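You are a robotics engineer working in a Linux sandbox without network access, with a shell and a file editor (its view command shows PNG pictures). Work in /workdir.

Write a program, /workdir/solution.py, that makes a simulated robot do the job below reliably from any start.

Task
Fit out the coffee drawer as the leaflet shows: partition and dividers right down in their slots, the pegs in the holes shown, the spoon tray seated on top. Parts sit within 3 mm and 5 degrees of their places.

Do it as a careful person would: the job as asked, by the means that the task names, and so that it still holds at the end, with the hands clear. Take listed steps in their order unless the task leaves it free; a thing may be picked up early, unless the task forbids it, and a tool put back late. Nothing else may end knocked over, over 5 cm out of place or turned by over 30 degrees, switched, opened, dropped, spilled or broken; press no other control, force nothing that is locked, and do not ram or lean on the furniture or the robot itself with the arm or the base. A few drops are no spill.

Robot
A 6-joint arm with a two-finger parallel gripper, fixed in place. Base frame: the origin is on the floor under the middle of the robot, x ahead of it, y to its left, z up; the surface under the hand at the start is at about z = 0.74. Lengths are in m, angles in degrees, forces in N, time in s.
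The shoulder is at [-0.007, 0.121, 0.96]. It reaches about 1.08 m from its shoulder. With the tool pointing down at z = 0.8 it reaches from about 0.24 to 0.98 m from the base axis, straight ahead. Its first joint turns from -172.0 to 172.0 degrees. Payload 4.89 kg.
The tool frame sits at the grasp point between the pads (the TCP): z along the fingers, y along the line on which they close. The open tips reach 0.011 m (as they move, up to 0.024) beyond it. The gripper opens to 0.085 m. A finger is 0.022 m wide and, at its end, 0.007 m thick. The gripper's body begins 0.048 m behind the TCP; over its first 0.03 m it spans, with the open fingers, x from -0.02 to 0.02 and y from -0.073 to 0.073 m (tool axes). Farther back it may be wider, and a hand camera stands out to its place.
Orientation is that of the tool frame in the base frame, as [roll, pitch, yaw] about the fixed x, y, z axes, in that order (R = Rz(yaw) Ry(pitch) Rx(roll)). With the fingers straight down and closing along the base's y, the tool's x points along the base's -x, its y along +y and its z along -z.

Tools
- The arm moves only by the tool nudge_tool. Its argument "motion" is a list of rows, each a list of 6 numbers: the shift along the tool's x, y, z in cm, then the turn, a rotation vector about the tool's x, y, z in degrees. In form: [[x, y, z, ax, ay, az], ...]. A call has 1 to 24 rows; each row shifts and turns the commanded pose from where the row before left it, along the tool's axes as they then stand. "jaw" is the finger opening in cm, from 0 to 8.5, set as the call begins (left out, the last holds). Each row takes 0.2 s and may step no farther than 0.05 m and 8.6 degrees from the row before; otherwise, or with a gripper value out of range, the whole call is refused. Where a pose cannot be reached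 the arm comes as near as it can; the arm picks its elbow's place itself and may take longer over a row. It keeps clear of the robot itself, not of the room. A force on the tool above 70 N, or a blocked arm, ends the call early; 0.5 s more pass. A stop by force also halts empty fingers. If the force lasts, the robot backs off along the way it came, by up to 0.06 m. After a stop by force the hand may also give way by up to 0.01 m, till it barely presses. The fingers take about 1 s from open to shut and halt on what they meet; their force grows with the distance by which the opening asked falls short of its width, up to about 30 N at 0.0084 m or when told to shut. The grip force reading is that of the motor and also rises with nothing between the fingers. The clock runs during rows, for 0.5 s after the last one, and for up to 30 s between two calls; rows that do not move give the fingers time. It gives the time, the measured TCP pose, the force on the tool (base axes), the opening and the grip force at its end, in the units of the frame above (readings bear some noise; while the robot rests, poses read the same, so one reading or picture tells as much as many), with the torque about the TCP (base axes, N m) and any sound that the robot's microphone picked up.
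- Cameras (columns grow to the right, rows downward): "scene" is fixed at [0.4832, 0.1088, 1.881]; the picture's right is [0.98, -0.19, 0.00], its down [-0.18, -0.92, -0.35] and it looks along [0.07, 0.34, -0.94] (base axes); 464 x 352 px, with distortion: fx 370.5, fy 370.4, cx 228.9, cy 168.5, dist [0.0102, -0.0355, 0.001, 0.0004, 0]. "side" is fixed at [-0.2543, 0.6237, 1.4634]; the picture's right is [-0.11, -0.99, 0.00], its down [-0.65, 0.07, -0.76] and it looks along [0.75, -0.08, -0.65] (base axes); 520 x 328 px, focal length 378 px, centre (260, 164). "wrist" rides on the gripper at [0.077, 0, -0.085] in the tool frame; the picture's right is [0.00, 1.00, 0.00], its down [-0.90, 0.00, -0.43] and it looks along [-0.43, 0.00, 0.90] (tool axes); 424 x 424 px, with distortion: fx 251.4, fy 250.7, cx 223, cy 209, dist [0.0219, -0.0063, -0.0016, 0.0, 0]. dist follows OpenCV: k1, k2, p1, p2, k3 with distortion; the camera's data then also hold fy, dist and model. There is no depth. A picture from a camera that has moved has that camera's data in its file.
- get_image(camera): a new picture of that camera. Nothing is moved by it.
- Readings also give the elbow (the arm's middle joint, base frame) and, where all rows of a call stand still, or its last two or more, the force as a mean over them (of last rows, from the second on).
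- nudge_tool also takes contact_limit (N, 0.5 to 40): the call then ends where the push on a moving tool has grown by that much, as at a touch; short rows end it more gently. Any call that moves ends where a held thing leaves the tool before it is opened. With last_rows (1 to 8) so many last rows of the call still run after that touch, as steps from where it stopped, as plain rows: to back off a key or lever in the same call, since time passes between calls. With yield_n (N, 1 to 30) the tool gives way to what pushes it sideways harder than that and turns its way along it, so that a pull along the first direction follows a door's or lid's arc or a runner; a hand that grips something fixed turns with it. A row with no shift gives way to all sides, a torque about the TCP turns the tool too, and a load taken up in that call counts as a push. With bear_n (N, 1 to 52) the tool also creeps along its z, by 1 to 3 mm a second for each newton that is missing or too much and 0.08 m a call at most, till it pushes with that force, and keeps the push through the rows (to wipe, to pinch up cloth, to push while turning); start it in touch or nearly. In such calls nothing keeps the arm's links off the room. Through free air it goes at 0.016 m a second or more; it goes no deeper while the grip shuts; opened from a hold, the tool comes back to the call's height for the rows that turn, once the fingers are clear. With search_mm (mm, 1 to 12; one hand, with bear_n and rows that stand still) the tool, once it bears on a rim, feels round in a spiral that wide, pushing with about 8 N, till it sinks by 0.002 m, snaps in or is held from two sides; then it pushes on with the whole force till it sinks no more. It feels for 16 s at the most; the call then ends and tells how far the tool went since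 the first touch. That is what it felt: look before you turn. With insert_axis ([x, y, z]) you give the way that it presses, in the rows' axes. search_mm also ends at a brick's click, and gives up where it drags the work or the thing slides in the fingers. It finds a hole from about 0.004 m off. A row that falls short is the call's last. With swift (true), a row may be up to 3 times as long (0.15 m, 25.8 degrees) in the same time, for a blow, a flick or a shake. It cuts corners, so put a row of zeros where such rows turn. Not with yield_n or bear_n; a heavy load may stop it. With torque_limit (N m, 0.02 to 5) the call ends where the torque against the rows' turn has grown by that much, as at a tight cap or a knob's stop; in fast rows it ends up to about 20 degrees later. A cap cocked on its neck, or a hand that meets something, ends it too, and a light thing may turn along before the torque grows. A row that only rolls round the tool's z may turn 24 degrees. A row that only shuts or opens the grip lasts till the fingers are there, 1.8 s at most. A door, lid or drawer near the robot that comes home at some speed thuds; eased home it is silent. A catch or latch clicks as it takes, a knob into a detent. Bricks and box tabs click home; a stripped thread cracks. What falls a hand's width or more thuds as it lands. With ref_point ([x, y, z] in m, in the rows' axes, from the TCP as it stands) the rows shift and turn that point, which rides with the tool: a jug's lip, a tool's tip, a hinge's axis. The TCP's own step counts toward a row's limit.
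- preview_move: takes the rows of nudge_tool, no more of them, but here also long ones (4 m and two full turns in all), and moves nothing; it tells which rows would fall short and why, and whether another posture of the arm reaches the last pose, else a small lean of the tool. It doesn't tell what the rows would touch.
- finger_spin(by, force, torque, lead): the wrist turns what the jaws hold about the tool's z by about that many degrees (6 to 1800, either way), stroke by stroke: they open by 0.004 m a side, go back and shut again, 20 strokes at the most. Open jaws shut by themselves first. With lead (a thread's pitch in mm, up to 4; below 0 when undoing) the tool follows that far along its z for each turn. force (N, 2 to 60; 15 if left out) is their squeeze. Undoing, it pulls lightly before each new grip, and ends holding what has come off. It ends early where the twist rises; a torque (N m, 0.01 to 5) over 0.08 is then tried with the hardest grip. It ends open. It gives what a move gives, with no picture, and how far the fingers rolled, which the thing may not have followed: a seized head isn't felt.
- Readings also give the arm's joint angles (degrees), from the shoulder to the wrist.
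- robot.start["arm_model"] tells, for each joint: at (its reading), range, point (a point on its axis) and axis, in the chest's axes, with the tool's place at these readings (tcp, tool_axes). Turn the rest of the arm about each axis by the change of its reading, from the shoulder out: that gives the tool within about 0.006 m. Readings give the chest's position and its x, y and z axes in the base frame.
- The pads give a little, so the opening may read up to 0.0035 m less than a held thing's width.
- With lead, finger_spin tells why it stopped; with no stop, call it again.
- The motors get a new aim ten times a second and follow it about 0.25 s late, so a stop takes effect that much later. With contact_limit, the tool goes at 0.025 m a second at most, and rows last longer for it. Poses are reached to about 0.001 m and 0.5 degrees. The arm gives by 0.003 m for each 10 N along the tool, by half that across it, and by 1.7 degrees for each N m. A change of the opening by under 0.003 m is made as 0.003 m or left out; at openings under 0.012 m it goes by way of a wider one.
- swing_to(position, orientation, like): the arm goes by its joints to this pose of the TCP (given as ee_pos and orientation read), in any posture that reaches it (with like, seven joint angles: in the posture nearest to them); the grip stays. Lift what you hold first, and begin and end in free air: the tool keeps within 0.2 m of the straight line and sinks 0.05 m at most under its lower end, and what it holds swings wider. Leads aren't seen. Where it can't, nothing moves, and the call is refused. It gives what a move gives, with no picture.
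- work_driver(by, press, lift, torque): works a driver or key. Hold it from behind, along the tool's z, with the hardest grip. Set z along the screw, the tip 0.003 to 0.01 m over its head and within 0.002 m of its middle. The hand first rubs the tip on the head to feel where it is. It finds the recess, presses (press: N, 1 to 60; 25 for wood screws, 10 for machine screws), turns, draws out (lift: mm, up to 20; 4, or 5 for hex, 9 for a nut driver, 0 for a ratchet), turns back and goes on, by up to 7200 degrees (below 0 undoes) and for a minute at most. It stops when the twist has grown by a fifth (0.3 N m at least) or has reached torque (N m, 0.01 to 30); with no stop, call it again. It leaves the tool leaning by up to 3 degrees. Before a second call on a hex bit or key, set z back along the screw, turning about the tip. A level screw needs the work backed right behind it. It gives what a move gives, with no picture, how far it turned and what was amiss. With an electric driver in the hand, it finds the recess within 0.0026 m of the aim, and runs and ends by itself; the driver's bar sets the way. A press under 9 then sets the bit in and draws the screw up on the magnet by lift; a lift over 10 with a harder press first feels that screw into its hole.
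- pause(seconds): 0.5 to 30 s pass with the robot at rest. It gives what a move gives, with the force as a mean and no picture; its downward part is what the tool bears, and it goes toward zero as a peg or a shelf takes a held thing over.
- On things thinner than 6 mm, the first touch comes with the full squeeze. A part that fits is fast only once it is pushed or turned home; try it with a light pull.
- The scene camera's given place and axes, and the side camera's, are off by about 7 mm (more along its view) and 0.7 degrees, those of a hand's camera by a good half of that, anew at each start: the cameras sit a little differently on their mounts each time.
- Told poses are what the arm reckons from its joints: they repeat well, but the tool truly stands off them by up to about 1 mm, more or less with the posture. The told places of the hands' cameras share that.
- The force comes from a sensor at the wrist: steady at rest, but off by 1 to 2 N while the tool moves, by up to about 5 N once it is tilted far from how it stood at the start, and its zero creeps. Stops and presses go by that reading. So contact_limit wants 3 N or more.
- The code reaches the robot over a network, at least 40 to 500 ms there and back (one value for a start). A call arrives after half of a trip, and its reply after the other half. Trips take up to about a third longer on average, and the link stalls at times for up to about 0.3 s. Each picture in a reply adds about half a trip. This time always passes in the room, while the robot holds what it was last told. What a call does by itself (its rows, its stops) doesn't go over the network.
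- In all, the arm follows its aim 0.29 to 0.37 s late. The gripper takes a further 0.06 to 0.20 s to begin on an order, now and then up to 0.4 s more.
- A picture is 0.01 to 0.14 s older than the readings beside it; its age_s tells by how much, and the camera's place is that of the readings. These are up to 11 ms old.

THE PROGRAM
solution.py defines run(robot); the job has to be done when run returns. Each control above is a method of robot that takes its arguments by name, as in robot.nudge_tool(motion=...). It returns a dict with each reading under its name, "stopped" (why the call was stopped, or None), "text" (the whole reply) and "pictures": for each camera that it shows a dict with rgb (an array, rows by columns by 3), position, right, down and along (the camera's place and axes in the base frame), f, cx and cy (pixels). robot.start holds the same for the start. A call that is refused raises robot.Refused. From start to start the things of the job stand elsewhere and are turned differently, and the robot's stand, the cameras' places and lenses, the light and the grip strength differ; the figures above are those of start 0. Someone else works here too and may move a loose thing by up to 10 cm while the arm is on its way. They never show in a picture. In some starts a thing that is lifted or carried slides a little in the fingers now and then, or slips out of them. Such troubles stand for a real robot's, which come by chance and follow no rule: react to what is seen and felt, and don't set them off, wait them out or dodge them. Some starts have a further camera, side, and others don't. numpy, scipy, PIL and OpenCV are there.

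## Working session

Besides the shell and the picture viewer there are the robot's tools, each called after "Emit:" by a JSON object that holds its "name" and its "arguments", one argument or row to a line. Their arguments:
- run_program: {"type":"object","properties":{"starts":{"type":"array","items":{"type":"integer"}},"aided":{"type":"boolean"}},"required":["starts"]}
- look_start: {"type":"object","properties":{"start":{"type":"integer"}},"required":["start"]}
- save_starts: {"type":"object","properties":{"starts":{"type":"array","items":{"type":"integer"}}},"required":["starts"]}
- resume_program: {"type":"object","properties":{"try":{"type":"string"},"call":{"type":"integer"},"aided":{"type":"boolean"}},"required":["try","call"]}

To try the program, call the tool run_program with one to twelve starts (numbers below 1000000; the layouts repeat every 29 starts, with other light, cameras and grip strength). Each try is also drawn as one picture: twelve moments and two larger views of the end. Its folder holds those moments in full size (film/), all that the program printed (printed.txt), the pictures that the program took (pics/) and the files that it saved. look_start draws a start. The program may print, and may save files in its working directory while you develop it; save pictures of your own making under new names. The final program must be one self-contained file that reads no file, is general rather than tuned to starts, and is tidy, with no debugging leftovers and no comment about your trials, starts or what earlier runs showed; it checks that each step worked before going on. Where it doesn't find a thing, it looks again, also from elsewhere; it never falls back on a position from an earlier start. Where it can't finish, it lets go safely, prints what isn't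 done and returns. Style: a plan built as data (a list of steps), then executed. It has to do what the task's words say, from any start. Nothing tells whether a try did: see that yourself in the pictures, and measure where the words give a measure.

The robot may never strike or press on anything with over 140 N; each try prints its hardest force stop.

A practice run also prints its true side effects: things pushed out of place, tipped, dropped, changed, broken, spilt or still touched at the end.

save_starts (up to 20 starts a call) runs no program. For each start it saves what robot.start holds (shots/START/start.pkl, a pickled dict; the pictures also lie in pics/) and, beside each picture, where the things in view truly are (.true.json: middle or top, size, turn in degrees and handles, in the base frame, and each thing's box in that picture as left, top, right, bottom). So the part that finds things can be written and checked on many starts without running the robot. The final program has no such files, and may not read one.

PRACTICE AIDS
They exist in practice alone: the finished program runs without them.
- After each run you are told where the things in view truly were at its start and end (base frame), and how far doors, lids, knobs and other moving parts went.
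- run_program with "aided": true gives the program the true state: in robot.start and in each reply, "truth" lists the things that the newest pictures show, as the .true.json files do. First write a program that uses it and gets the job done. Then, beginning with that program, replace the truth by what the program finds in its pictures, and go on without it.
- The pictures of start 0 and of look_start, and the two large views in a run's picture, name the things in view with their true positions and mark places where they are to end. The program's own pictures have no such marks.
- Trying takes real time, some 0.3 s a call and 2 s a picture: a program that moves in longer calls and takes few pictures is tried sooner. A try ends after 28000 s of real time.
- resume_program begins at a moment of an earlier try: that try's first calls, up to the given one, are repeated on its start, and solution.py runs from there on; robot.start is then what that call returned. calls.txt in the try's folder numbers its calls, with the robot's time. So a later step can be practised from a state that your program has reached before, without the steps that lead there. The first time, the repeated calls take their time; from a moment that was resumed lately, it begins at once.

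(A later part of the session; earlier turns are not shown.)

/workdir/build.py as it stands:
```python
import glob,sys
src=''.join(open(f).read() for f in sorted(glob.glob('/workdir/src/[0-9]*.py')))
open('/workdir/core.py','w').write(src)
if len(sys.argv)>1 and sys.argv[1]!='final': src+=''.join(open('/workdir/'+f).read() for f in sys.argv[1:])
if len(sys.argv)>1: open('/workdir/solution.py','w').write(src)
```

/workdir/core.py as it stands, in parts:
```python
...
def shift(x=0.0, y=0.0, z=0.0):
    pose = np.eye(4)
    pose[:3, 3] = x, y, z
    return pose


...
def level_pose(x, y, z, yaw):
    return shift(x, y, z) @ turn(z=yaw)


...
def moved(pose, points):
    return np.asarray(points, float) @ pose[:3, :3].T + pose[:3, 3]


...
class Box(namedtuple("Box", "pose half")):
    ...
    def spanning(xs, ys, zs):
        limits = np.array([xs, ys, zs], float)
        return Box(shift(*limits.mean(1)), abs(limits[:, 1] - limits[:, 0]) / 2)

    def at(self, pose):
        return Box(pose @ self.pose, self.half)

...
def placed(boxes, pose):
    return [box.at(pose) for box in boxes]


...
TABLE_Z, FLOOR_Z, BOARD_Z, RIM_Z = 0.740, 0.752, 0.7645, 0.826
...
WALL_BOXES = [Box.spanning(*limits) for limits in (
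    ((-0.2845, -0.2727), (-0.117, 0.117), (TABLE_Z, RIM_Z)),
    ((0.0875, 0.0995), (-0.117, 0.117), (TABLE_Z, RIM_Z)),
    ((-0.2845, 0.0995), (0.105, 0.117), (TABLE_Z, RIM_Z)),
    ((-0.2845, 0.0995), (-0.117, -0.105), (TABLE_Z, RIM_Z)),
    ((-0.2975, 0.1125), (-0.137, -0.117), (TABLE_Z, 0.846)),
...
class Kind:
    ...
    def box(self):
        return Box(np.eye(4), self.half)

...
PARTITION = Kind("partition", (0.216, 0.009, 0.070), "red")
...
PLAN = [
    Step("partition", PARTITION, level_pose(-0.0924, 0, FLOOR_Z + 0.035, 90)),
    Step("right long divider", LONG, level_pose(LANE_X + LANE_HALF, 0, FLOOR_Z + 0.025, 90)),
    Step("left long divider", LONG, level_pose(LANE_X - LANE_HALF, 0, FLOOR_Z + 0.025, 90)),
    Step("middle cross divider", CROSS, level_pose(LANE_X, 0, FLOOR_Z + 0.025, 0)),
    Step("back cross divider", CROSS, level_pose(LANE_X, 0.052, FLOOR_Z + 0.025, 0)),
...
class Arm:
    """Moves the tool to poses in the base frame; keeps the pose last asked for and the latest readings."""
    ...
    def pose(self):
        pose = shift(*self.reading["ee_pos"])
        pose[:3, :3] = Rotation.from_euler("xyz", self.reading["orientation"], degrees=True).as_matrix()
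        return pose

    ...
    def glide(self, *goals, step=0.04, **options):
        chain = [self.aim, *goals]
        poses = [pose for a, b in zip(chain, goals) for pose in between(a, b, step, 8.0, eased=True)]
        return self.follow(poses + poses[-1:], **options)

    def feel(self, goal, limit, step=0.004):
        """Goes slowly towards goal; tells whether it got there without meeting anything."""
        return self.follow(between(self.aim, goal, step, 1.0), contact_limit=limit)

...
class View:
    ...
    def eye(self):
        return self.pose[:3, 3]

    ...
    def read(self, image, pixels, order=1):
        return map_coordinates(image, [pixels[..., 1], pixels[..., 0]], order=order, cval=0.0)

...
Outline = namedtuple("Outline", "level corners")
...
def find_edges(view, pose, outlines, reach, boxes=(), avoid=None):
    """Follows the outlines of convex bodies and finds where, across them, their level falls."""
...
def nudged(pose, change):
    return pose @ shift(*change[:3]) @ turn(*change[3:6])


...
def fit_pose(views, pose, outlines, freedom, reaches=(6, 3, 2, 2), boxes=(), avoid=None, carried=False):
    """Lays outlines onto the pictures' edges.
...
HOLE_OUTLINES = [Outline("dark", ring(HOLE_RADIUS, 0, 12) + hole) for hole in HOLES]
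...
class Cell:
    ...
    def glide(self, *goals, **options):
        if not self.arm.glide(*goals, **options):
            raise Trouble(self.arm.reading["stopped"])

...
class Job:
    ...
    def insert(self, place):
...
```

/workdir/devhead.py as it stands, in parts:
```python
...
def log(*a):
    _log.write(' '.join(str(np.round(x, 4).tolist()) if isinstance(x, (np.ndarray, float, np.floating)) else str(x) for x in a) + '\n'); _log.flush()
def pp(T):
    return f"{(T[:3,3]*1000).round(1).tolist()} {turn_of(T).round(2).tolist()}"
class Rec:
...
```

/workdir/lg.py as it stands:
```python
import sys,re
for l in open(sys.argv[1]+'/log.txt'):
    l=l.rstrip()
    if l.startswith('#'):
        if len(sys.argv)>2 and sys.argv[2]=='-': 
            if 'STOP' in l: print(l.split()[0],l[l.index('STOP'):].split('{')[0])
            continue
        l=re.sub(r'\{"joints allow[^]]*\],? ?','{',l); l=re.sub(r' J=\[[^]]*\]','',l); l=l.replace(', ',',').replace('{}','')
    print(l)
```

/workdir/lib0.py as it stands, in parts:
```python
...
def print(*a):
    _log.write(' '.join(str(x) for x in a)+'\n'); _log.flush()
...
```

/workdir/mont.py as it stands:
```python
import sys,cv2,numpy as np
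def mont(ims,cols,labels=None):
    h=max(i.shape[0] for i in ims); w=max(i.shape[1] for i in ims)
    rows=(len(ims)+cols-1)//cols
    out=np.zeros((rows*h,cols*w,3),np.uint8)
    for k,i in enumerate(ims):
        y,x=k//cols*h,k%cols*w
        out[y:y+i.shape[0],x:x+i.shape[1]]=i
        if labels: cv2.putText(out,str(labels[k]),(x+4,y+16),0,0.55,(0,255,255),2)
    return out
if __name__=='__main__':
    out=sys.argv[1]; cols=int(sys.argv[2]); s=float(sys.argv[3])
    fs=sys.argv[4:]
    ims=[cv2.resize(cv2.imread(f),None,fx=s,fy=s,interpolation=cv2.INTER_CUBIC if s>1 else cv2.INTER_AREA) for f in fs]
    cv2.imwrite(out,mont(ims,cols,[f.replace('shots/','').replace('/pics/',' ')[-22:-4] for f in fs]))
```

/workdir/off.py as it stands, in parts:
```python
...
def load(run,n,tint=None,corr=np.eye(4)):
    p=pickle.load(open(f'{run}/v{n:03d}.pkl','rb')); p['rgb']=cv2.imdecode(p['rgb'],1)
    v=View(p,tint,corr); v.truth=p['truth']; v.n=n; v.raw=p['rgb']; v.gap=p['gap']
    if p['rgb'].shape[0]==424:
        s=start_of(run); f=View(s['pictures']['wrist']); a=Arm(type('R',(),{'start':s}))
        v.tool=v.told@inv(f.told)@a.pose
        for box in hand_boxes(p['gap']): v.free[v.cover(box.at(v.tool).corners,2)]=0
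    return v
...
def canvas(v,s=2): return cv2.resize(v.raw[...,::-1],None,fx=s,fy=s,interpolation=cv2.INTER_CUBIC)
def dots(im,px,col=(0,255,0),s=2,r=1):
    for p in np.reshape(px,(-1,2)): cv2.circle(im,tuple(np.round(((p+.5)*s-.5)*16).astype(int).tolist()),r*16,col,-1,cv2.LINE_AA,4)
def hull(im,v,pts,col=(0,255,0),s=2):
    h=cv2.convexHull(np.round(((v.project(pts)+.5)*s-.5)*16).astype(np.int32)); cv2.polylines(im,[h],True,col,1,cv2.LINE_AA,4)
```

Emit:
{"name": "run_program", "arguments": {
  "starts": [1],
  "aided": true
}}

```text
start 1: the program ran to its end; ended at 296 s after 161 calls; force stops 0; side effects: none; picture: runs/015_start1/film.png
truly, at the start (base frame, m): coffee drawer middle [0.541, 0.446, 0.793], turned -39.0 degrees; drawer partition middle [0.378, 0.667, 0.781], turned 44.0 degrees; long divider middle [0.353, 0.693, 0.771], turned 44.0 degrees; long divider middle [0.328, 0.719, 0.771], turned 44.0 degrees; cross divider middle [0.303, 0.745, 0.771], turned 44.0 degrees; cross divider middle [0.278, 0.771, 0.771], turned 44.0 degrees; cross divider middle [0.253, 0.797, 0.771], turned 44.0 degrees; saucer peg middle [0.644, 0.175, 0.774], turned -176.0 degrees; saucer peg middle [0.773, 0.272, 0.783], turned -39.0 degrees; saucer peg middle [0.807, 0.314, 0.783], turned -39.0 degrees; saucer peg middle [0.888, 0.326, 0.751], turned -129.0 degrees; spoon tray middle [0.897, 0.156, 0.754], turned -116.0 degrees; drilled peg block middle [0.79, 0.293, 0.75], turned -39.0 degrees
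truly, at the end (base frame, m): coffee drawer middle [0.542, 0.447, 0.793], turned -39.0 degrees; drawer partition middle [0.559, 0.468, 0.787], turned 51.0 degrees; long divider middle [0.509, 0.509, 0.777], turned 51.0 degrees; long divider middle [0.455, 0.545, 0.812], turned 57.0 degrees; cross divider middle [0.487, 0.53, 0.827], turned -40.0 degrees; cross divider middle [0.278, 0.771, 0.771], turned 44.0 degrees; cross divider middle [0.253, 0.797, 0.771], turned 44.0 degrees; saucer peg middle [0.644, 0.175, 0.774], turned -176.0 degrees; saucer peg middle [0.773, 0.272, 0.783], turned -39.0 degrees; saucer peg middle [0.807, 0.314, 0.783], turned -39.0 degrees; saucer peg middle [0.888, 0.326, 0.751], turned -129.0 degrees; spoon tray middle [0.897, 0.156, 0.754], turned -116.0 degrees
The drawer is fitted out.
```

```bash
cd /workdir && python3 lg.py runs/015* - | grep "^D" | cut -c3-100 | sed 's/contact_limit/cl/; s/, /,/g' | paste - - | column -t -s$'\t'
```

```text
bash: column: command not found
```

```bash
cd /workdir && python3 lg.py runs/015* - | head -120 | cut -c1-110 | sed 's/contact_limit/cl/; s/, /,/g' | paste - - 
```

```text
D 17  [-0.2,0.0,-0.1] [0.12,-0.01,-0.06] 2.5	leaflet [-90.0,276.0,0.0] [0.0,0.0,2.0] 0.6584
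D 20  [0.0,-0.5,-0.3] [-0.03,0.28,0.17] 0.1	D 11  [-0.4,0.1,-0.4] [-0.21,0.07,0.21] 1.7
D 11  [-0.5,0.6,0.0] [-0.14,-0.02,0.17] -0.3	D 6  [-0.4,-0.5,0.2] [0.14,0.01,0.1] 1.4
D 10  [-0.2,0.0,-0.3] [-0.11,0.19,-0.18] 0.0	D 11  [-0.5,-0.1,-0.3] [0.0,0.0,0.07] 0.3
D 4  [-0.2,0.1,-0.1] [-0.06,-0.08,0.17] 0.3	cal 7 [0.9,-1.2,-2.9] [0.06,-0.16,-0.17] [630.2,410.7,-0.0] [-0.0,0.0,-38.81] 0.1611
D 22  [-0.4,-0.2,-1.0] [-0.02,0.14,0.01] -0.5	D 13  [-0.3,-0.4,-1.1] [-0.02,-0.22,-0.13] 0.8
rack [-449.0,53.0,0.0] [0.0,0.0,82.0] 0.9048	D 27  [0.1,-0.0,-0.7] [0.28,0.03,0.01] -0.6
D 15  [0.5,0.4,-0.4] [0.0,0.0,-0.09] -0.8	D 8  [0.2,0.9,-0.1] [0.03,0.09,-0.09] -0.9
D 15  [0.5,0.6,-0.3] [0.05,0.22,0.12] 0.1	D 6  [-0.5,0.3,0.4] [-0.26,-0.06,-0.08] 1.7
loose peg block [197.6,8.6,750.0] [0.0,0.0,89.92]	take partition [-20.0,0.0,33.5] [0.0,180.0,0.0] 0.023 10.5011
D 1 {'jaw': 2.3} [-0.6,0.5,0.2] [-0.09,-0.16,-0.08] 1.1	D 26  [-0.4,0.1,0.0] [0.21,-0.08,0.22] 0.3
seen [0.4,0.2,0.0] [0.0,0.0,-0.0] 0.9976 416	D 10 {'cl': 6} [-0.7,-0.4,-0.2] [0.21,-0.08,0.22] 0.5
D 1 {'jaw': 0.0} [-0.6,-0.5,-0.3] [0.14,-0.14,0.12] 0.5	D 3  [-0.8,-0.4,-0.4] [0.21,-0.08,0.22] -1.4
D 16  [0.4,-0.1,-0.5] [0.14,0.02,0.01] -0.5	inhand [-0.1,0.5,0.0] [0.0,-0.0,-0.12] 1.0 158 | [-0.8,0.4,-1.4] [0.0,1.29,-0.12] 0.9872
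D 5  [-0.4,-0.2,0.1] [0.14,0.02,0.01] -0.6	D 3  [-0.4,-0.2,0.2] [0.14,0.02,0.01] -0.3
D 5 {'cl': 14} [0.1,-0.5,0.1] [0.14,0.02,0.01] -0.2	D 3  [0.1,-0.5,0.1] [0.14,0.02,0.01] -0.5
  stage 0.055 True 55.1 [0.0,0.1,0.0] [0.1,0.02,-0.03]	D 6 {'cl': 14} [0.1,-0.3,0.1] [0.14,0.02,-0.08] -0.5
D 3  [0.1,-0.3,0.2] [0.14,0.02,-0.08] -0.3	  stage 0.035 True 35.2 [-0.1,-0.1,-0.0] [-0.05,0.03,-0.03]
D 6 {'cl': 14} [0.4,-0.1,0.3] [0.14,0.02,-0.17] -0.7	D 3  [0.4,-0.1,0.4] [0.14,0.02,-0.17] -0.7
  stage 0.012 True 12.4 [-0.1,0.2,0.4] [0.04,0.0,-0.0]	D 4 {'cl': 14} [0.5,-0.1,3.0] [0.22,-0.05,-0.07] 6.2
D 3  [0.5,-0.1,3.0] [0.16,-0.12,-0.07] 5.5	  stage -0.003 True -0.0 [0.8,-2.0,-5.2] [-0.02,0.26,-0.04]
lowered (0,0) -0.0	D 1 {'jaw': 2.3} [0.5,-0.2,3.0] [0.22,-0.05,-0.07] 0.1
D 3  [-0.0,-0.3,0.6] [0.22,-0.05,-0.07] -0.4	D 10  [-0.1,-0.0,0.4] [0.09,0.11,-0.07] -0.4
D 18  [0.2,0.1,0.3] [0.02,-0.19,-0.15] 1.2	verify partition [0.0,0.5,0.2] [0.58,-0.08,0.02] 0.7162 429
take long divider [-20.0,0.0,23.4] [0.0,180.0,0.0] 0.02 10.3909	D 1 {'jaw': 2.0} [0.2,0.1,0.3] [0.02,-0.19,-0.15] 1.1
D 16  [-0.4,-0.5,0.1] [0.07,-0.07,0.11] 0.2	seen [-0.0,0.0,0.0] [0.0,0.0,-0.0] 0.9709 400
D 10 {'cl': 6} [-0.0,0.0,0.3] [0.07,-0.07,0.12] 0.4	D 1 {'jaw': 0.0} [-0.0,-0.1,0.3] [0.07,-0.07,0.12] 0.3
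D 3  [-0.3,0.0,0.6] [0.07,-0.07,0.12] -1.0	D 15  [0.1,-0.0,0.8] [-0.3,0.11,0.11] -0.7
inhand [0.2,0.3,0.0] [0.0,0.0,-0.2] 0.8884 223 | [-0.2,0.3,-0.4] [0.0,1.15,-0.21] 0.8854	D 5  [-0.2,-0.3,0.5] [0.22,-0.05,0.11] -0.5
D 3  [-0.2,-0.3,0.6] [0.22,-0.05,0.11] -0.6	D 5 {'cl': 14} [-0.0,-0.1,0.9] [0.22,-0.05,0.11] 0.0
D 3  [-0.1,-0.1,0.8] [0.22,-0.05,0.11] 0.0	  stage 0.055 True 55.8 [-0.7,0.4,-0.5] [0.05,0.08,-0.0]
D 6 {'cl': 14} [0.0,-0.4,0.8] [0.22,-0.05,0.11] 0.3	D 3  [0.0,-0.4,0.8] [0.22,-0.05,0.11] 0.2
  stage 0.035 True 35.8 [-0.2,0.4,-0.7] [0.06,-0.0,0.01]	D 6 {'cl': 14} [0.3,-0.3,1.4] [0.22,-0.05,0.14] 0.3
D 3  [0.2,-0.3,1.3] [0.22,-0.05,0.14] 0.2	  stage 0.012 True 13.3 [-0.5,0.8,-0.9] [0.12,0.02,0.01]
D 4 {'cl': 14} [0.3,-0.7,3.0] [0.22,-0.05,0.17] 6.1	D 3  [0.3,-0.7,2.9] [0.3,-0.11,0.17] 5.2
  stage -0.003 True -0.1 [1.1,0.6,-6.3] [0.03,-0.26,-0.01]	lowered (0,0) -0.1
D 1 {'jaw': 2.0} [0.4,-0.6,2.9] [0.3,-0.11,0.17] 0.2	D 3  [-0.4,-0.3,0.9] [-0.06,-0.08,0.17] -0.5
D 12  [-0.2,-0.4,0.6] [0.18,0.12,0.26] -0.5	D 18  [-0.1,-0.1,0.6] [0.1,0.01,0.11] 1.4
verify right long divider [-0.2,0.2,-0.1] [-0.16,0.05,-0.01] 0.983 577	take long divider [-20.0,0.0,23.4] [0.0,180.0,0.0] 0.02 10.3831
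D 1 {'jaw': 2.0} [-0.2,-0.0,0.6] [0.1,0.01,0.01] 1.4	D 15  [-0.8,-0.6,0.7] [-0.0,-0.14,0.14] 0.1
seen [-0.2,0.0,0.0] [0.0,0.0,0.05] 0.9707 397	D 10 {'cl': 6} [-0.3,-0.0,0.8] [-0.0,-0.14,0.1] 0.6
D 1 {'jaw': 0.0} [-0.3,-0.0,0.8] [-0.0,-0.14,0.1] 1.2	D 3  [-0.4,-0.2,1.2] [-0.0,-0.14,0.1] -1.0
D 14  [-0.1,-0.1,0.8] [-0.05,-0.22,0.01] -0.8	inhand [1.8,0.4,-0.0] [0.0,-0.0,-0.14] 0.9102 223 | [-0.4,0.4,-4.7] [0.0,5.0,-0.17] 0.915
D 5  [-0.5,-0.3,0.9] [-0.05,-0.22,0.01] -0.2	D 3  [-0.5,-0.3,0.9] [-0.05,-0.22,0.01] 0.2
#91 STOP stopped in row 5: the force on the tool changed by as much as was asked; the commanded pose now lies 	D 5 {'cl': 14} [-0.6,-0.4,-0.0] [-0.13,-0.16,0.01] 0.5
D 3  [-0.6,-0.4,-0.0] [-0.05,-0.22,0.01] -0.1	  stage 0.055 False 69.4 [0.0,0.2,-0.2] [-0.0,0.01,0.01]
lowered (0,0) 69.3996	D 3  [-0.6,-0.3,-0.4] [-0.05,-0.22,0.01] -1.0
D 3  [-0.9,-1.4,-0.4] [-0.06,-0.08,0.11] 0.1	#95 STOP stopped in row 5: the force on the tool changed by as much as was asked; the commanded pose now lies 
D 5 {'cl': 14} [-1.3,-1.3,-0.0] [-0.2,-0.09,-0.09] 0.4	D 3  [-1.1,-1.4,0.2] [-0.22,0.05,0.01] 1.5
  stage 0.055 False 69.2 [6.7,0.2,-1.1] [-0.0,0.04,0.0]	lowered (1.2,0) 69.1996
D 3  [-0.9,-1.0,-0.4] [-0.36,0.03,-0.09] -0.8	D 3  [0.4,-0.1,-0.4] [-0.05,-0.22,0.01] -0.3
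#99 STOP stopped in row 5: the force on the tool changed by as much as was asked; the commanded pose now lies 	D 5 {'cl': 14} [0.7,0.6,0.0] [-0.05,-0.22,-0.09] 0.2
D 3  [0.6,0.3,0.4] [0.09,-0.2,-0.09] 0.4	  stage 0.055 False 68.4 [-2.0,0.4,0.0] [-0.03,-0.02,0.03]
lowered (-1.2,0) 68.3996	D 3  [0.5,0.1,-0.2] [-0.05,-0.22,0.01] -0.9
D 3  [-1.5,-1.8,0.0] [-0.28,-0.03,-0.09] 1.4	#103 STOP stopped in row 5: the force on the tool changed by as much as was asked; the commanded pose now lies
D 5 {'cl': 14} [-1.6,-1.8,0.0] [-0.13,-0.16,-0.09] 0.8	D 3  [-1.5,-1.8,0.1] [-0.14,-0.02,0.01] 1.9
  stage 0.055 False 68.9 [6.9,0.0,-1.8] [-0.03,0.03,0.0]	lowered (2.4,0) 68.8996
D 3  [-1.1,-1.5,-2.4] [-0.69,0.42,0.01] -1.6	D 3  [-0.1,0.2,-0.5] [-0.05,-0.22,0.01] -0.6
D 5 {'cl': 14} [0.7,0.6,2.3] [-0.22,0.05,-0.09] 6.1	D 3  [0.7,0.5,2.1] [-0.22,0.05,-0.09] 5.5
  stage 0.055 True 57.1 [-2.0,0.9,-5.7] [-0.01,0.29,0.05]	#109 STOP stopped in row 4: the force on the tool changed by as much as was asked; the commanded pose now liesException ignored on flushing sys.stdout:
BrokenPipeError: [Errno 32] Broken pipe
```

```bash
cd /workdir && cat > ih.py <<'E'
import sys
from off import *
for run in sys.argv[1:]:
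    L=open(run+'/log.txt').read().split('\n')
    for i,l in enumerate(L):
        if l.startswith('inhand'):
            n=int([x for x in L[:i] if x.endswith('image wrist')][-1].split()[0][1:])
            v=load(run,n)
            c=[(norm(moved(inv(v.tool),t['centre'])),t) for t in v.truth if 'centre' in t]
            d,t=min(c,key=lambda x:x[0])
            print(run[5:],n,t['name'][:8],(moved(inv(v.tool),t['centre'])*1000).round(1),t.get('tilt'),t['foot_top_z'],l[6:])
E
python3 ih.py runs/015*;  python3 lg.py runs/015* | grep -v "^D" | sed -n '/^#84 /,/^#93 /p' | cut -c1-170
```

```text
015_start1 40 drawer p [-20.6  -0.6  33.9] 0 [0.856, 0.926]  [-0.1, 0.5, 0.0] [0.0, -0.0, -0.12] 1.0 158 | [-0.8, 0.4, -1.4] [0.0, 1.29, -0.12] 0.9872
015_start1 64 long div [-19.7  -0.4  24.2] 0 [0.857, 0.908]  [0.2, 0.3, 0.0] [0.0, 0.0, -0.2] 0.8884 223 | [-0.2, 0.3, -0.4] [0.0, 1.15, -0.21] 0.8854
015_start1 88 long div [-19.7  -0.4  30. ] 4 [0.845, 0.91]  [1.8, 0.4, -0.0] [0.0, -0.0, -0.14] 0.9102 223 | [-0.4, 0.4, -4.7] [0.0, 5.0, -0.17] 0.915
015_start1 125 cross di [-1.6  0.  25.5] 0 [0.858, 0.908]  [-0.1, 0.5, 0.0] [0.0, 0.0, -0.13] 0.7471 130 | [0.4, 0.5, 1.9] [0.0, -0.87, -0.14] 0.7661
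#84 nudge rows=10 {'contact_limit': 6} t=166.2 p=[0.3121,0.7054,0.7952] o=[-179.9,0.1,-136.2] F=[0.1,-0.1,0.6] M=[0.02,0.02,0.0] gap=0.02 g=0.1  
#85 nudge rows=1 {'jaw': 0.0} t=167.7 p=[0.3121,0.7054,0.7952] o=[-179.9,0.1,-136.2] F=[0.0,-0.2,1.2] M=[-0.05,0.07,0.0] gap=0.0059 g=27.1  {'mean force': [0.02,-0.09,0.7
#86 nudge rows=3  t=169.2 p=[0.312,0.7052,0.8256] o=[-179.9,0.1,-136.2] F=[-0.1,0.1,-1.0] M=[-0.01,0.0,-0.01] gap=0.0059 g=27.8  
#87 nudge rows=14  t=173.1 p=[0.4282,0.5021,0.9069] o=[-179.8,0.2,-128.8] F=[-0.7,0.6,-0.8] M=[-0.08,-0.09,0.0] gap=0.0059 g=27.8  
#88 image wrist
inhand [1.8, 0.4, -0.0] [0.0, -0.0, -0.14] 0.9102 223 | [-0.4, 0.4, -4.7] [0.0, 5.0, -0.17] 0.915
#89 nudge rows=5  t=175.4 p=[0.4486,0.5278,0.8741] o=[-179.8,0.2,-128.8] F=[-0.4,-0.2,-0.2] M=[0.01,-0.05,0.0] gap=0.0059 g=27.6  
#90 nudge rows=3  t=176.9 p=[0.4486,0.5278,0.8741] o=[-179.8,0.2,-128.8] F=[-0.7,-0.4,0.2] M=[0.05,-0.09,0.01] gap=0.0059 g=27.7  {'mean force': [-0.43,-0.26,0.15],"joint
#91 nudge rows=5 {'contact_limit': 14} t=178.6 p=[0.4485,0.5277,0.8706] o=[-179.8,0.1,-128.8] F=[-0.1,0.3,0.5] M=[0.03,-0.09,0.01] gap=0.0059 g=27.6 STOP stopped in row 5
#92 nudge rows=3  t=180.1 p=[0.4485,0.5277,0.8706] o=[-179.8,0.2,-128.8] F=[-0.6,-0.3,-0.1] M=[0.04,-0.08,0.0] gap=0.0059 g=27.5  {'mean force': [-0.58,-0.17,0.38],"joint
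  stage 0.055 False 69.4 [0.0, 0.2, -0.2] [-0.0, 0.01, 0.01]
lowered (0, 0) 69.3996
#93 nudge rows=3  t=181.6 p=[0.4485,0.5278,0.8742] o=[-179.8,0.2,-128.8] F=[-0.3,-0.3,-1.0] M=[0.02,-0.03,-0.01] gap=0.0059 g=27.1  
```

```bash
cd /workdir && cat > x_ends.py <<'E'
def run(robot):
    robot = Rec(robot)
    try:
        arm = Arm(robot)
        cross = arm.pose[2, 3] > 0.88
        P = arm.pose
        h0 = 0.0787 if cross else 0.0729
        if cross: P = P @ shift(x=0.0015)
        arm.glide(P)
        zero = arm.load()
        for h in ((0.068, 0.064, 0.060, 0.055, 0.046, 0.030, 0.022, 0.015) if cross else (0.070, 0.066, 0.062, 0.058, 0.050, 0.030, 0.010)):
            Q = shift(z=h - h0) @ P
            ok = arm.feel(Q, 8)
            out = []
            for d in ((1, 0), (-1, 0), (0, 1), (0, -1)):
                if d[1] and h > 0.067: continue
                arm.feel(Q @ shift(0.006 * d[0], 0.006 * d[1]), 3, 0.001)
                load = arm.load() - zero
                e = inv(P) @ arm.pose
                out.append((round(float(e[:2, 3] @ np.abs(d)) * 1000, 1), round(float((P[:3, :3].T @ load[:3])[:2] @ np.abs(d)), 1)))
                arm.glide(Q)
            log('S', ok, round((arm.pose[2, 3] - P[2, 3] + h0) * 1000, 1), out)
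            P = P @ shift(x=(out[0][0] + out[1][0]) / 2000 * (h < 0.062))
            arm.glide(shift(z=h - h0) @ P)
            log('  at', pp(inv(Arm(robot).pose) @ P))
        robot.get_image(camera='wrist')
    except Exception:
        log(_tb.format_exc()); print(_tb.format_exc())
E
python3 build.py devhead.py x_ends.py
```

```text
(no output)
```

Emit:
{"name": "resume_program", "arguments": {
  "try": "012_start1",
  "call": 166
}}

```text
start 1: the program ran to its end; ended at 496 s after 109 calls; force stops 0; side effects: cd cross2 is still touched; picture: runs/016_start1/film.png
truly, at the start (base frame, m): coffee drawer middle [0.541, 0.446, 0.793], turned -39.0 degrees; drawer partition middle [0.378, 0.667, 0.781], turned 44.0 degrees; long divider middle [0.353, 0.693, 0.771], turned 44.0 degrees; long divider middle [0.328, 0.719, 0.771], turned 44.0 degrees; cross divider middle [0.303, 0.745, 0.771], turned 44.0 degrees; cross divider middle [0.278, 0.771, 0.771], turned 44.0 degrees; cross divider middle [0.253, 0.797, 0.771], turned 44.0 degrees; saucer peg middle [0.644, 0.175, 0.774], turned -176.0 degrees; saucer peg middle [0.773, 0.272, 0.783], turned -39.0 degrees; saucer peg middle [0.807, 0.314, 0.783], turned -39.0 degrees; saucer peg middle [0.888, 0.326, 0.751], turned -129.0 degrees; spoon tray middle [0.897, 0.156, 0.754], turned -116.0 degrees; drilled peg block middle [0.79, 0.293, 0.75], turned -39.0 degrees
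truly, at the end (base frame, m): coffee drawer middle [0.541, 0.446, 0.793], turned -39.0 degrees; drawer partition middle [0.559, 0.468, 0.787], turned 51.0 degrees; long divider middle [0.508, 0.508, 0.777], turned 51.0 degrees; long divider middle [0.462, 0.545, 0.777], turned 51.0 degrees; cross divider middle [0.485, 0.526, 0.777], turned -39.0 degrees; cross divider middle [0.518, 0.567, 0.777], turned -39.0 degrees; cross divider middle [0.452, 0.486, 0.791], turned -39.0 degrees; saucer peg middle [0.644, 0.175, 0.774], turned -176.0 degrees; saucer peg middle [0.773, 0.272, 0.783], turned -39.0 degrees; saucer peg middle [0.807, 0.314, 0.783], turned -39.0 degrees; saucer peg middle [0.888, 0.326, 0.751], turned -129.0 degrees; spoon tray middle [0.897, 0.156, 0.754], turned -116.0 degrees; slotted divider holder middle [0.315, 0.732, 0.75], turned -46.0 degrees; leaflet middle [0.716, 0.681, 0.949], turned -37.0 degrees; drilled peg block middle [0.79, 0.293, 0.75], turned -39.0 degrees
```

Emit:
{"name": "resume_program", "arguments": {
  "try": "012_start1",
  "call": 66
}}

```text
start 1: the program ran to its end; ended at 284 s after 95 calls; force stops 0; side effects: cd long0 is still touched; picture: runs/017_start1/film.png
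truly, at the start (base frame, m): coffee drawer middle [0.541, 0.446, 0.793], turned -39.0 degrees; drawer partition middle [0.378, 0.667, 0.781], turned 44.0 degrees; long divider middle [0.353, 0.693, 0.771], turned 44.0 degrees; long divider middle [0.328, 0.719, 0.771], turned 44.0 degrees; cross divider middle [0.303, 0.745, 0.771], turned 44.0 degrees; cross divider middle [0.278, 0.771, 0.771], turned 44.0 degrees; cross divider middle [0.253, 0.797, 0.771], turned 44.0 degrees; saucer peg middle [0.644, 0.175, 0.774], turned -176.0 degrees; saucer peg middle [0.773, 0.272, 0.783], turned -39.0 degrees; saucer peg middle [0.807, 0.314, 0.783], turned -39.0 degrees; saucer peg middle [0.888, 0.326, 0.751], turned -129.0 degrees; spoon tray middle [0.897, 0.156, 0.754], turned -116.0 degrees; drilled peg block middle [0.79, 0.293, 0.75], turned -39.0 degrees
truly, at the end (base frame, m): coffee drawer middle [0.541, 0.446, 0.793], turned -39.0 degrees; drawer partition middle [0.559, 0.468, 0.787], turned 51.0 degrees; long divider middle [0.508, 0.509, 0.787], turned 51.0 degrees; long divider middle [0.328, 0.719, 0.771], turned 44.0 degrees; cross divider middle [0.303, 0.745, 0.771], turned 44.0 degrees; cross divider middle [0.278, 0.771, 0.771], turned 44.0 degrees; cross divider middle [0.253, 0.797, 0.771], turned 44.0 degrees; saucer peg middle [0.644, 0.175, 0.774], turned -176.0 degrees; saucer peg middle [0.773, 0.272, 0.783], turned -39.0 degrees; saucer peg middle [0.807, 0.314, 0.783], turned -39.0 degrees; saucer peg middle [0.888, 0.326, 0.751], turned -129.0 degrees; spoon tray middle [0.897, 0.156, 0.754], turned -116.0 degrees; leaflet middle [0.716, 0.681, 0.949], turned -37.0 degrees; slotted divider holder middle [0.315, 0.733, 0.75],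 turned -46.0 degrees; drilled peg block middle [0.79, 0.293, 0.75], turned -39.0 degrees
```

```bash
cd /workdir && for r in runs/016* runs/017*; do echo $r; python3 lg.py $r - | grep -v STOP | cut -c1-150; done
```

```text
runs/016_start1
S True 67.9 [(1.4, -0.5), (-1.1, 0.5)]
  at [1.5, 0.0, 0.0] [0.0, -0.0, -0.0]
S True 64.4 [(1.1, -0.8), (-1.4, 0.2), (2.2, -1.2), (-0.4, 1.5)]
  at [1.5, 0.0, 0.0] [0.0, -0.0, -0.0]
S True 60.5 [(0.9, -0.6), (-1.0, 0.5), (2.4, -0.4), (-0.5, 2.5)]
  at [1.5, 0.0, 0.0] [0.0, -0.0, -0.0]
S True 54.6 [(1.0, -0.4), (-1.2, 0.3), (2.5, -1.9), (-0.0, 2.4)]
  at [1.4, 0.0, 0.0] [0.0, -0.0, -0.0]
S True 46.4 [(0.8, -0.7), (-0.5, 0.5), (1.8, 0.2), (0.1, 2.2)]
  at [1.5, 0.0, 0.0] [0.0, -0.0, -0.0]
S True 30.6 [(0.5, -0.7), (-0.5, 0.4), (1.8, -0.0), (-0.7, 2.4)]
  at [1.5, 0.0, 0.0] [0.0, -0.0, -0.0]
S True 22.6 [(0.4, -0.7), (-0.9, 0.3), (1.6, -0.2), (0.3, 1.6)]
  at [1.3, 0.0, 0.0] [0.0, -0.0, -0.0]
S True 14.7 [(1.1, -0.4), (-0.4, 0.1), (1.4, -0.2), (0.1, 1.6)]
  at [1.6, 0.0, 0.0] [0.0, -0.0, -0.0]
runs/017_start1
S True 70.3 [(1.6, -0.2), (-2.4, 0.3)]
  at [0.0, 0.0, 0.0] [-0.0, -0.0, 0.0]
S True 66.0 [(0.6, -0.6), (-1.2, 0.2), (-0.0, -0.3), (-0.8, 0.1)]
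  at [0.0, 0.0, 0.0] [-0.0, -0.0, 0.0]
S True 62.2 [(0.5, -0.5), (-1.7, 0.2), (-0.1, -1.0), (-0.8, 0.6)]
  at [0.0, 0.0, 0.0] [-0.0, -0.0, 0.0]
S True 58.7 [(0.3, -0.4), (-1.3, 0.4), (-0.3, -1.1), (-1.0, 0.2)]
  at [-0.5, 0.0, 0.0] [-0.0, -0.0, 0.0]
S True 50.1 [(0.9, -0.6), (-0.7, 0.5), (-0.2, -0.8), (-0.9, 0.1)]
  at [-0.4, 0.0, 0.0] [-0.0, -0.0, 0.0]
S True 30.3 [(0.8, 0.0), (-1.0, 0.5), (-0.3, -0.6), (-0.9, 0.2)]
  at [-0.5, 0.0, 0.0] [-0.0, -0.0, 0.0]
S True 11.0 [(0.9, -0.3), (-0.7, 0.2), (-0.3, 0.2), (-1.2, 0.5)]
  at [-0.4, 0.0, 0.0] [-0.0, -0.0, 0.0]
```

```bash
cd /workdir
cat > /tmp/a.py <<'E'
import sys; sys.path.insert(0,'/workdir')
from off import *
run='runs/012_start1'
D=level_pose(.6302,.4108,0,-38.72)
corr=nudged(np.eye(4),[.0007,-.0013,-.0028,.05,-.09,-.24])
tint=load(run,18).tint
RIM=[Outline("brown",Box.spanning((-0.2845,0.0995),(-0.117,0.117),(TABLE_Z,RIM_Z)).corners)]
fs=[]
for n in (40,64,88,112,164,213,233,297):
    v=load(run,n,tint,corr)
    for off in (shift(),shift(0.02,0.0),shift(0,0.03)):
        f=fit_pose([v],D@off,RIM,(0.003,0.003,0,0,0,1),(3,2,2),placed(WALL_BOXES[4:],D))
        print(n,pp(inv(D@off)@f.pose),round(f.support,2),f.count,end=' | ')
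    print()
    im=canvas(v,1.1); e=find_edges(v,D,RIM,3,placed(WALL_BOXES[4:],D)); hull(im,v,moved(D,RIM[0].corners),(0,0,255),1.1); dots(im,e.pixels,s=1.1); cv2.imwrite(f'v/t{n}.png',im); fs.append(f'v/t{n}.png')
for ns in ((54,56),(128,130),(223,225),(355,357)):
    vs=[load(run,n,tint,corr) for n in ns]
    f=fit_pose(vs,D,HOLE_OUTLINES,(0.002,0.002,0,0,0,.5),(3,2,2),placed(WALL_BOXES,D)+[PARTITION.box.at(D@PLAN[0].place)])
    print(ns,pp(inv(D)@f.pose),f.support,f.count)
mont('v/a.png',4,1,fs) if 0 else os.system('python3 mont.py v/a.png 4 1 '+' '.join(fs))
E
python3 /tmp/a.py
```

```text
40 [-1.3, -0.0, 0.0] [0.0, 0.0, 0.04] 0.82 14 | 40 [0.0, 0.0, 0.0] [0.0, 0.0, -0.0] 0.0 0 | 40 [-1.3, -0.0, 0.0] [0.0, 0.0, -0.02] 0.06 13 | 
64 [0.8, -0.0, 0.0] [0.0, 0.0, -0.12] 1.0 46 | 64 [0.0, 0.0, 0.0] [0.0, 0.0, -0.0] 0.0 0 | 64 [1.0, 0.8, 0.0] [0.0, 0.0, -0.23] 0.17 36 | 
88 [0.4, 0.0, 0.0] [0.0, 0.0, 0.04] 1.0 44 | 88 [0.0, 0.0, 0.0] [0.0, 0.0, -0.0] 0.0 0 | 88 [0.4, -0.0, 0.0] [0.0, 0.0, -0.01] 0.19 33 | 
112 [0.4, 0.1, 0.0] [0.0, 0.0, 0.0] 0.97 281 | 112 [1.3, 0.3, 0.0] [0.0, 0.0, 0.05] 0.71 193 | 112 [0.5, -5.7, 0.0] [0.0, 0.0, -0.02] 0.44 116 | 
164 [0.6, 0.2, 0.0] [0.0, 0.0, -0.01] 0.94 197 | 164 [1.3, 0.3, 0.0] [0.0, 0.0, 0.01] 0.71 149 | 164 [0.6, -2.0, 0.0] [0.0, 0.0, 0.01] 0.6 107 | 
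213 [0.0, -0.4, 0.0] [0.0, 0.0, 0.02] 0.74 14 | 213 [0.0, -0.3, 0.0] [0.0, 0.0, 0.06] 0.73 16 | 213 [-0.0, 0.0, 0.0] [0.0, 0.0, -0.0] 0.0 0 | 
233 [-0.8, -0.6, 0.0] [0.0, 0.0, -0.01] 1.0 15 | 233 [0.0, -0.5, 0.0] [0.0, 0.0, 0.12] 0.71 10 | 233 [-0.0, 0.0, 0.0] [0.0, 0.0, -0.0] 0.0 0 | 
297 [0.1, -0.5, 0.0] [0.0, 0.0, -0.06] 1.0 20 | 297 [-0.0, -0.5, 0.0] [0.0, 0.0, -0.03] 0.52 14 | 297 [-0.0, 0.0, 0.0] [0.0, 0.0, -0.0] 0.0 0 | 
(54, 56) [-0.1, -0.1, 0.0] [0.0, 0.0, -0.01] 1.0 793
(128, 130) [-0.4, -0.4, 0.0] [0.0, 0.0, 0.02] 1.0 373
(223, 225) [-0.1, -0.0, 0.0] [0.0, 0.0, 0.02] 0.9553264604810997 834
(355, 357) [0.1, 0.2, 0.0] [0.0, 0.0, 0.0] 0.7741935483870968 624
```

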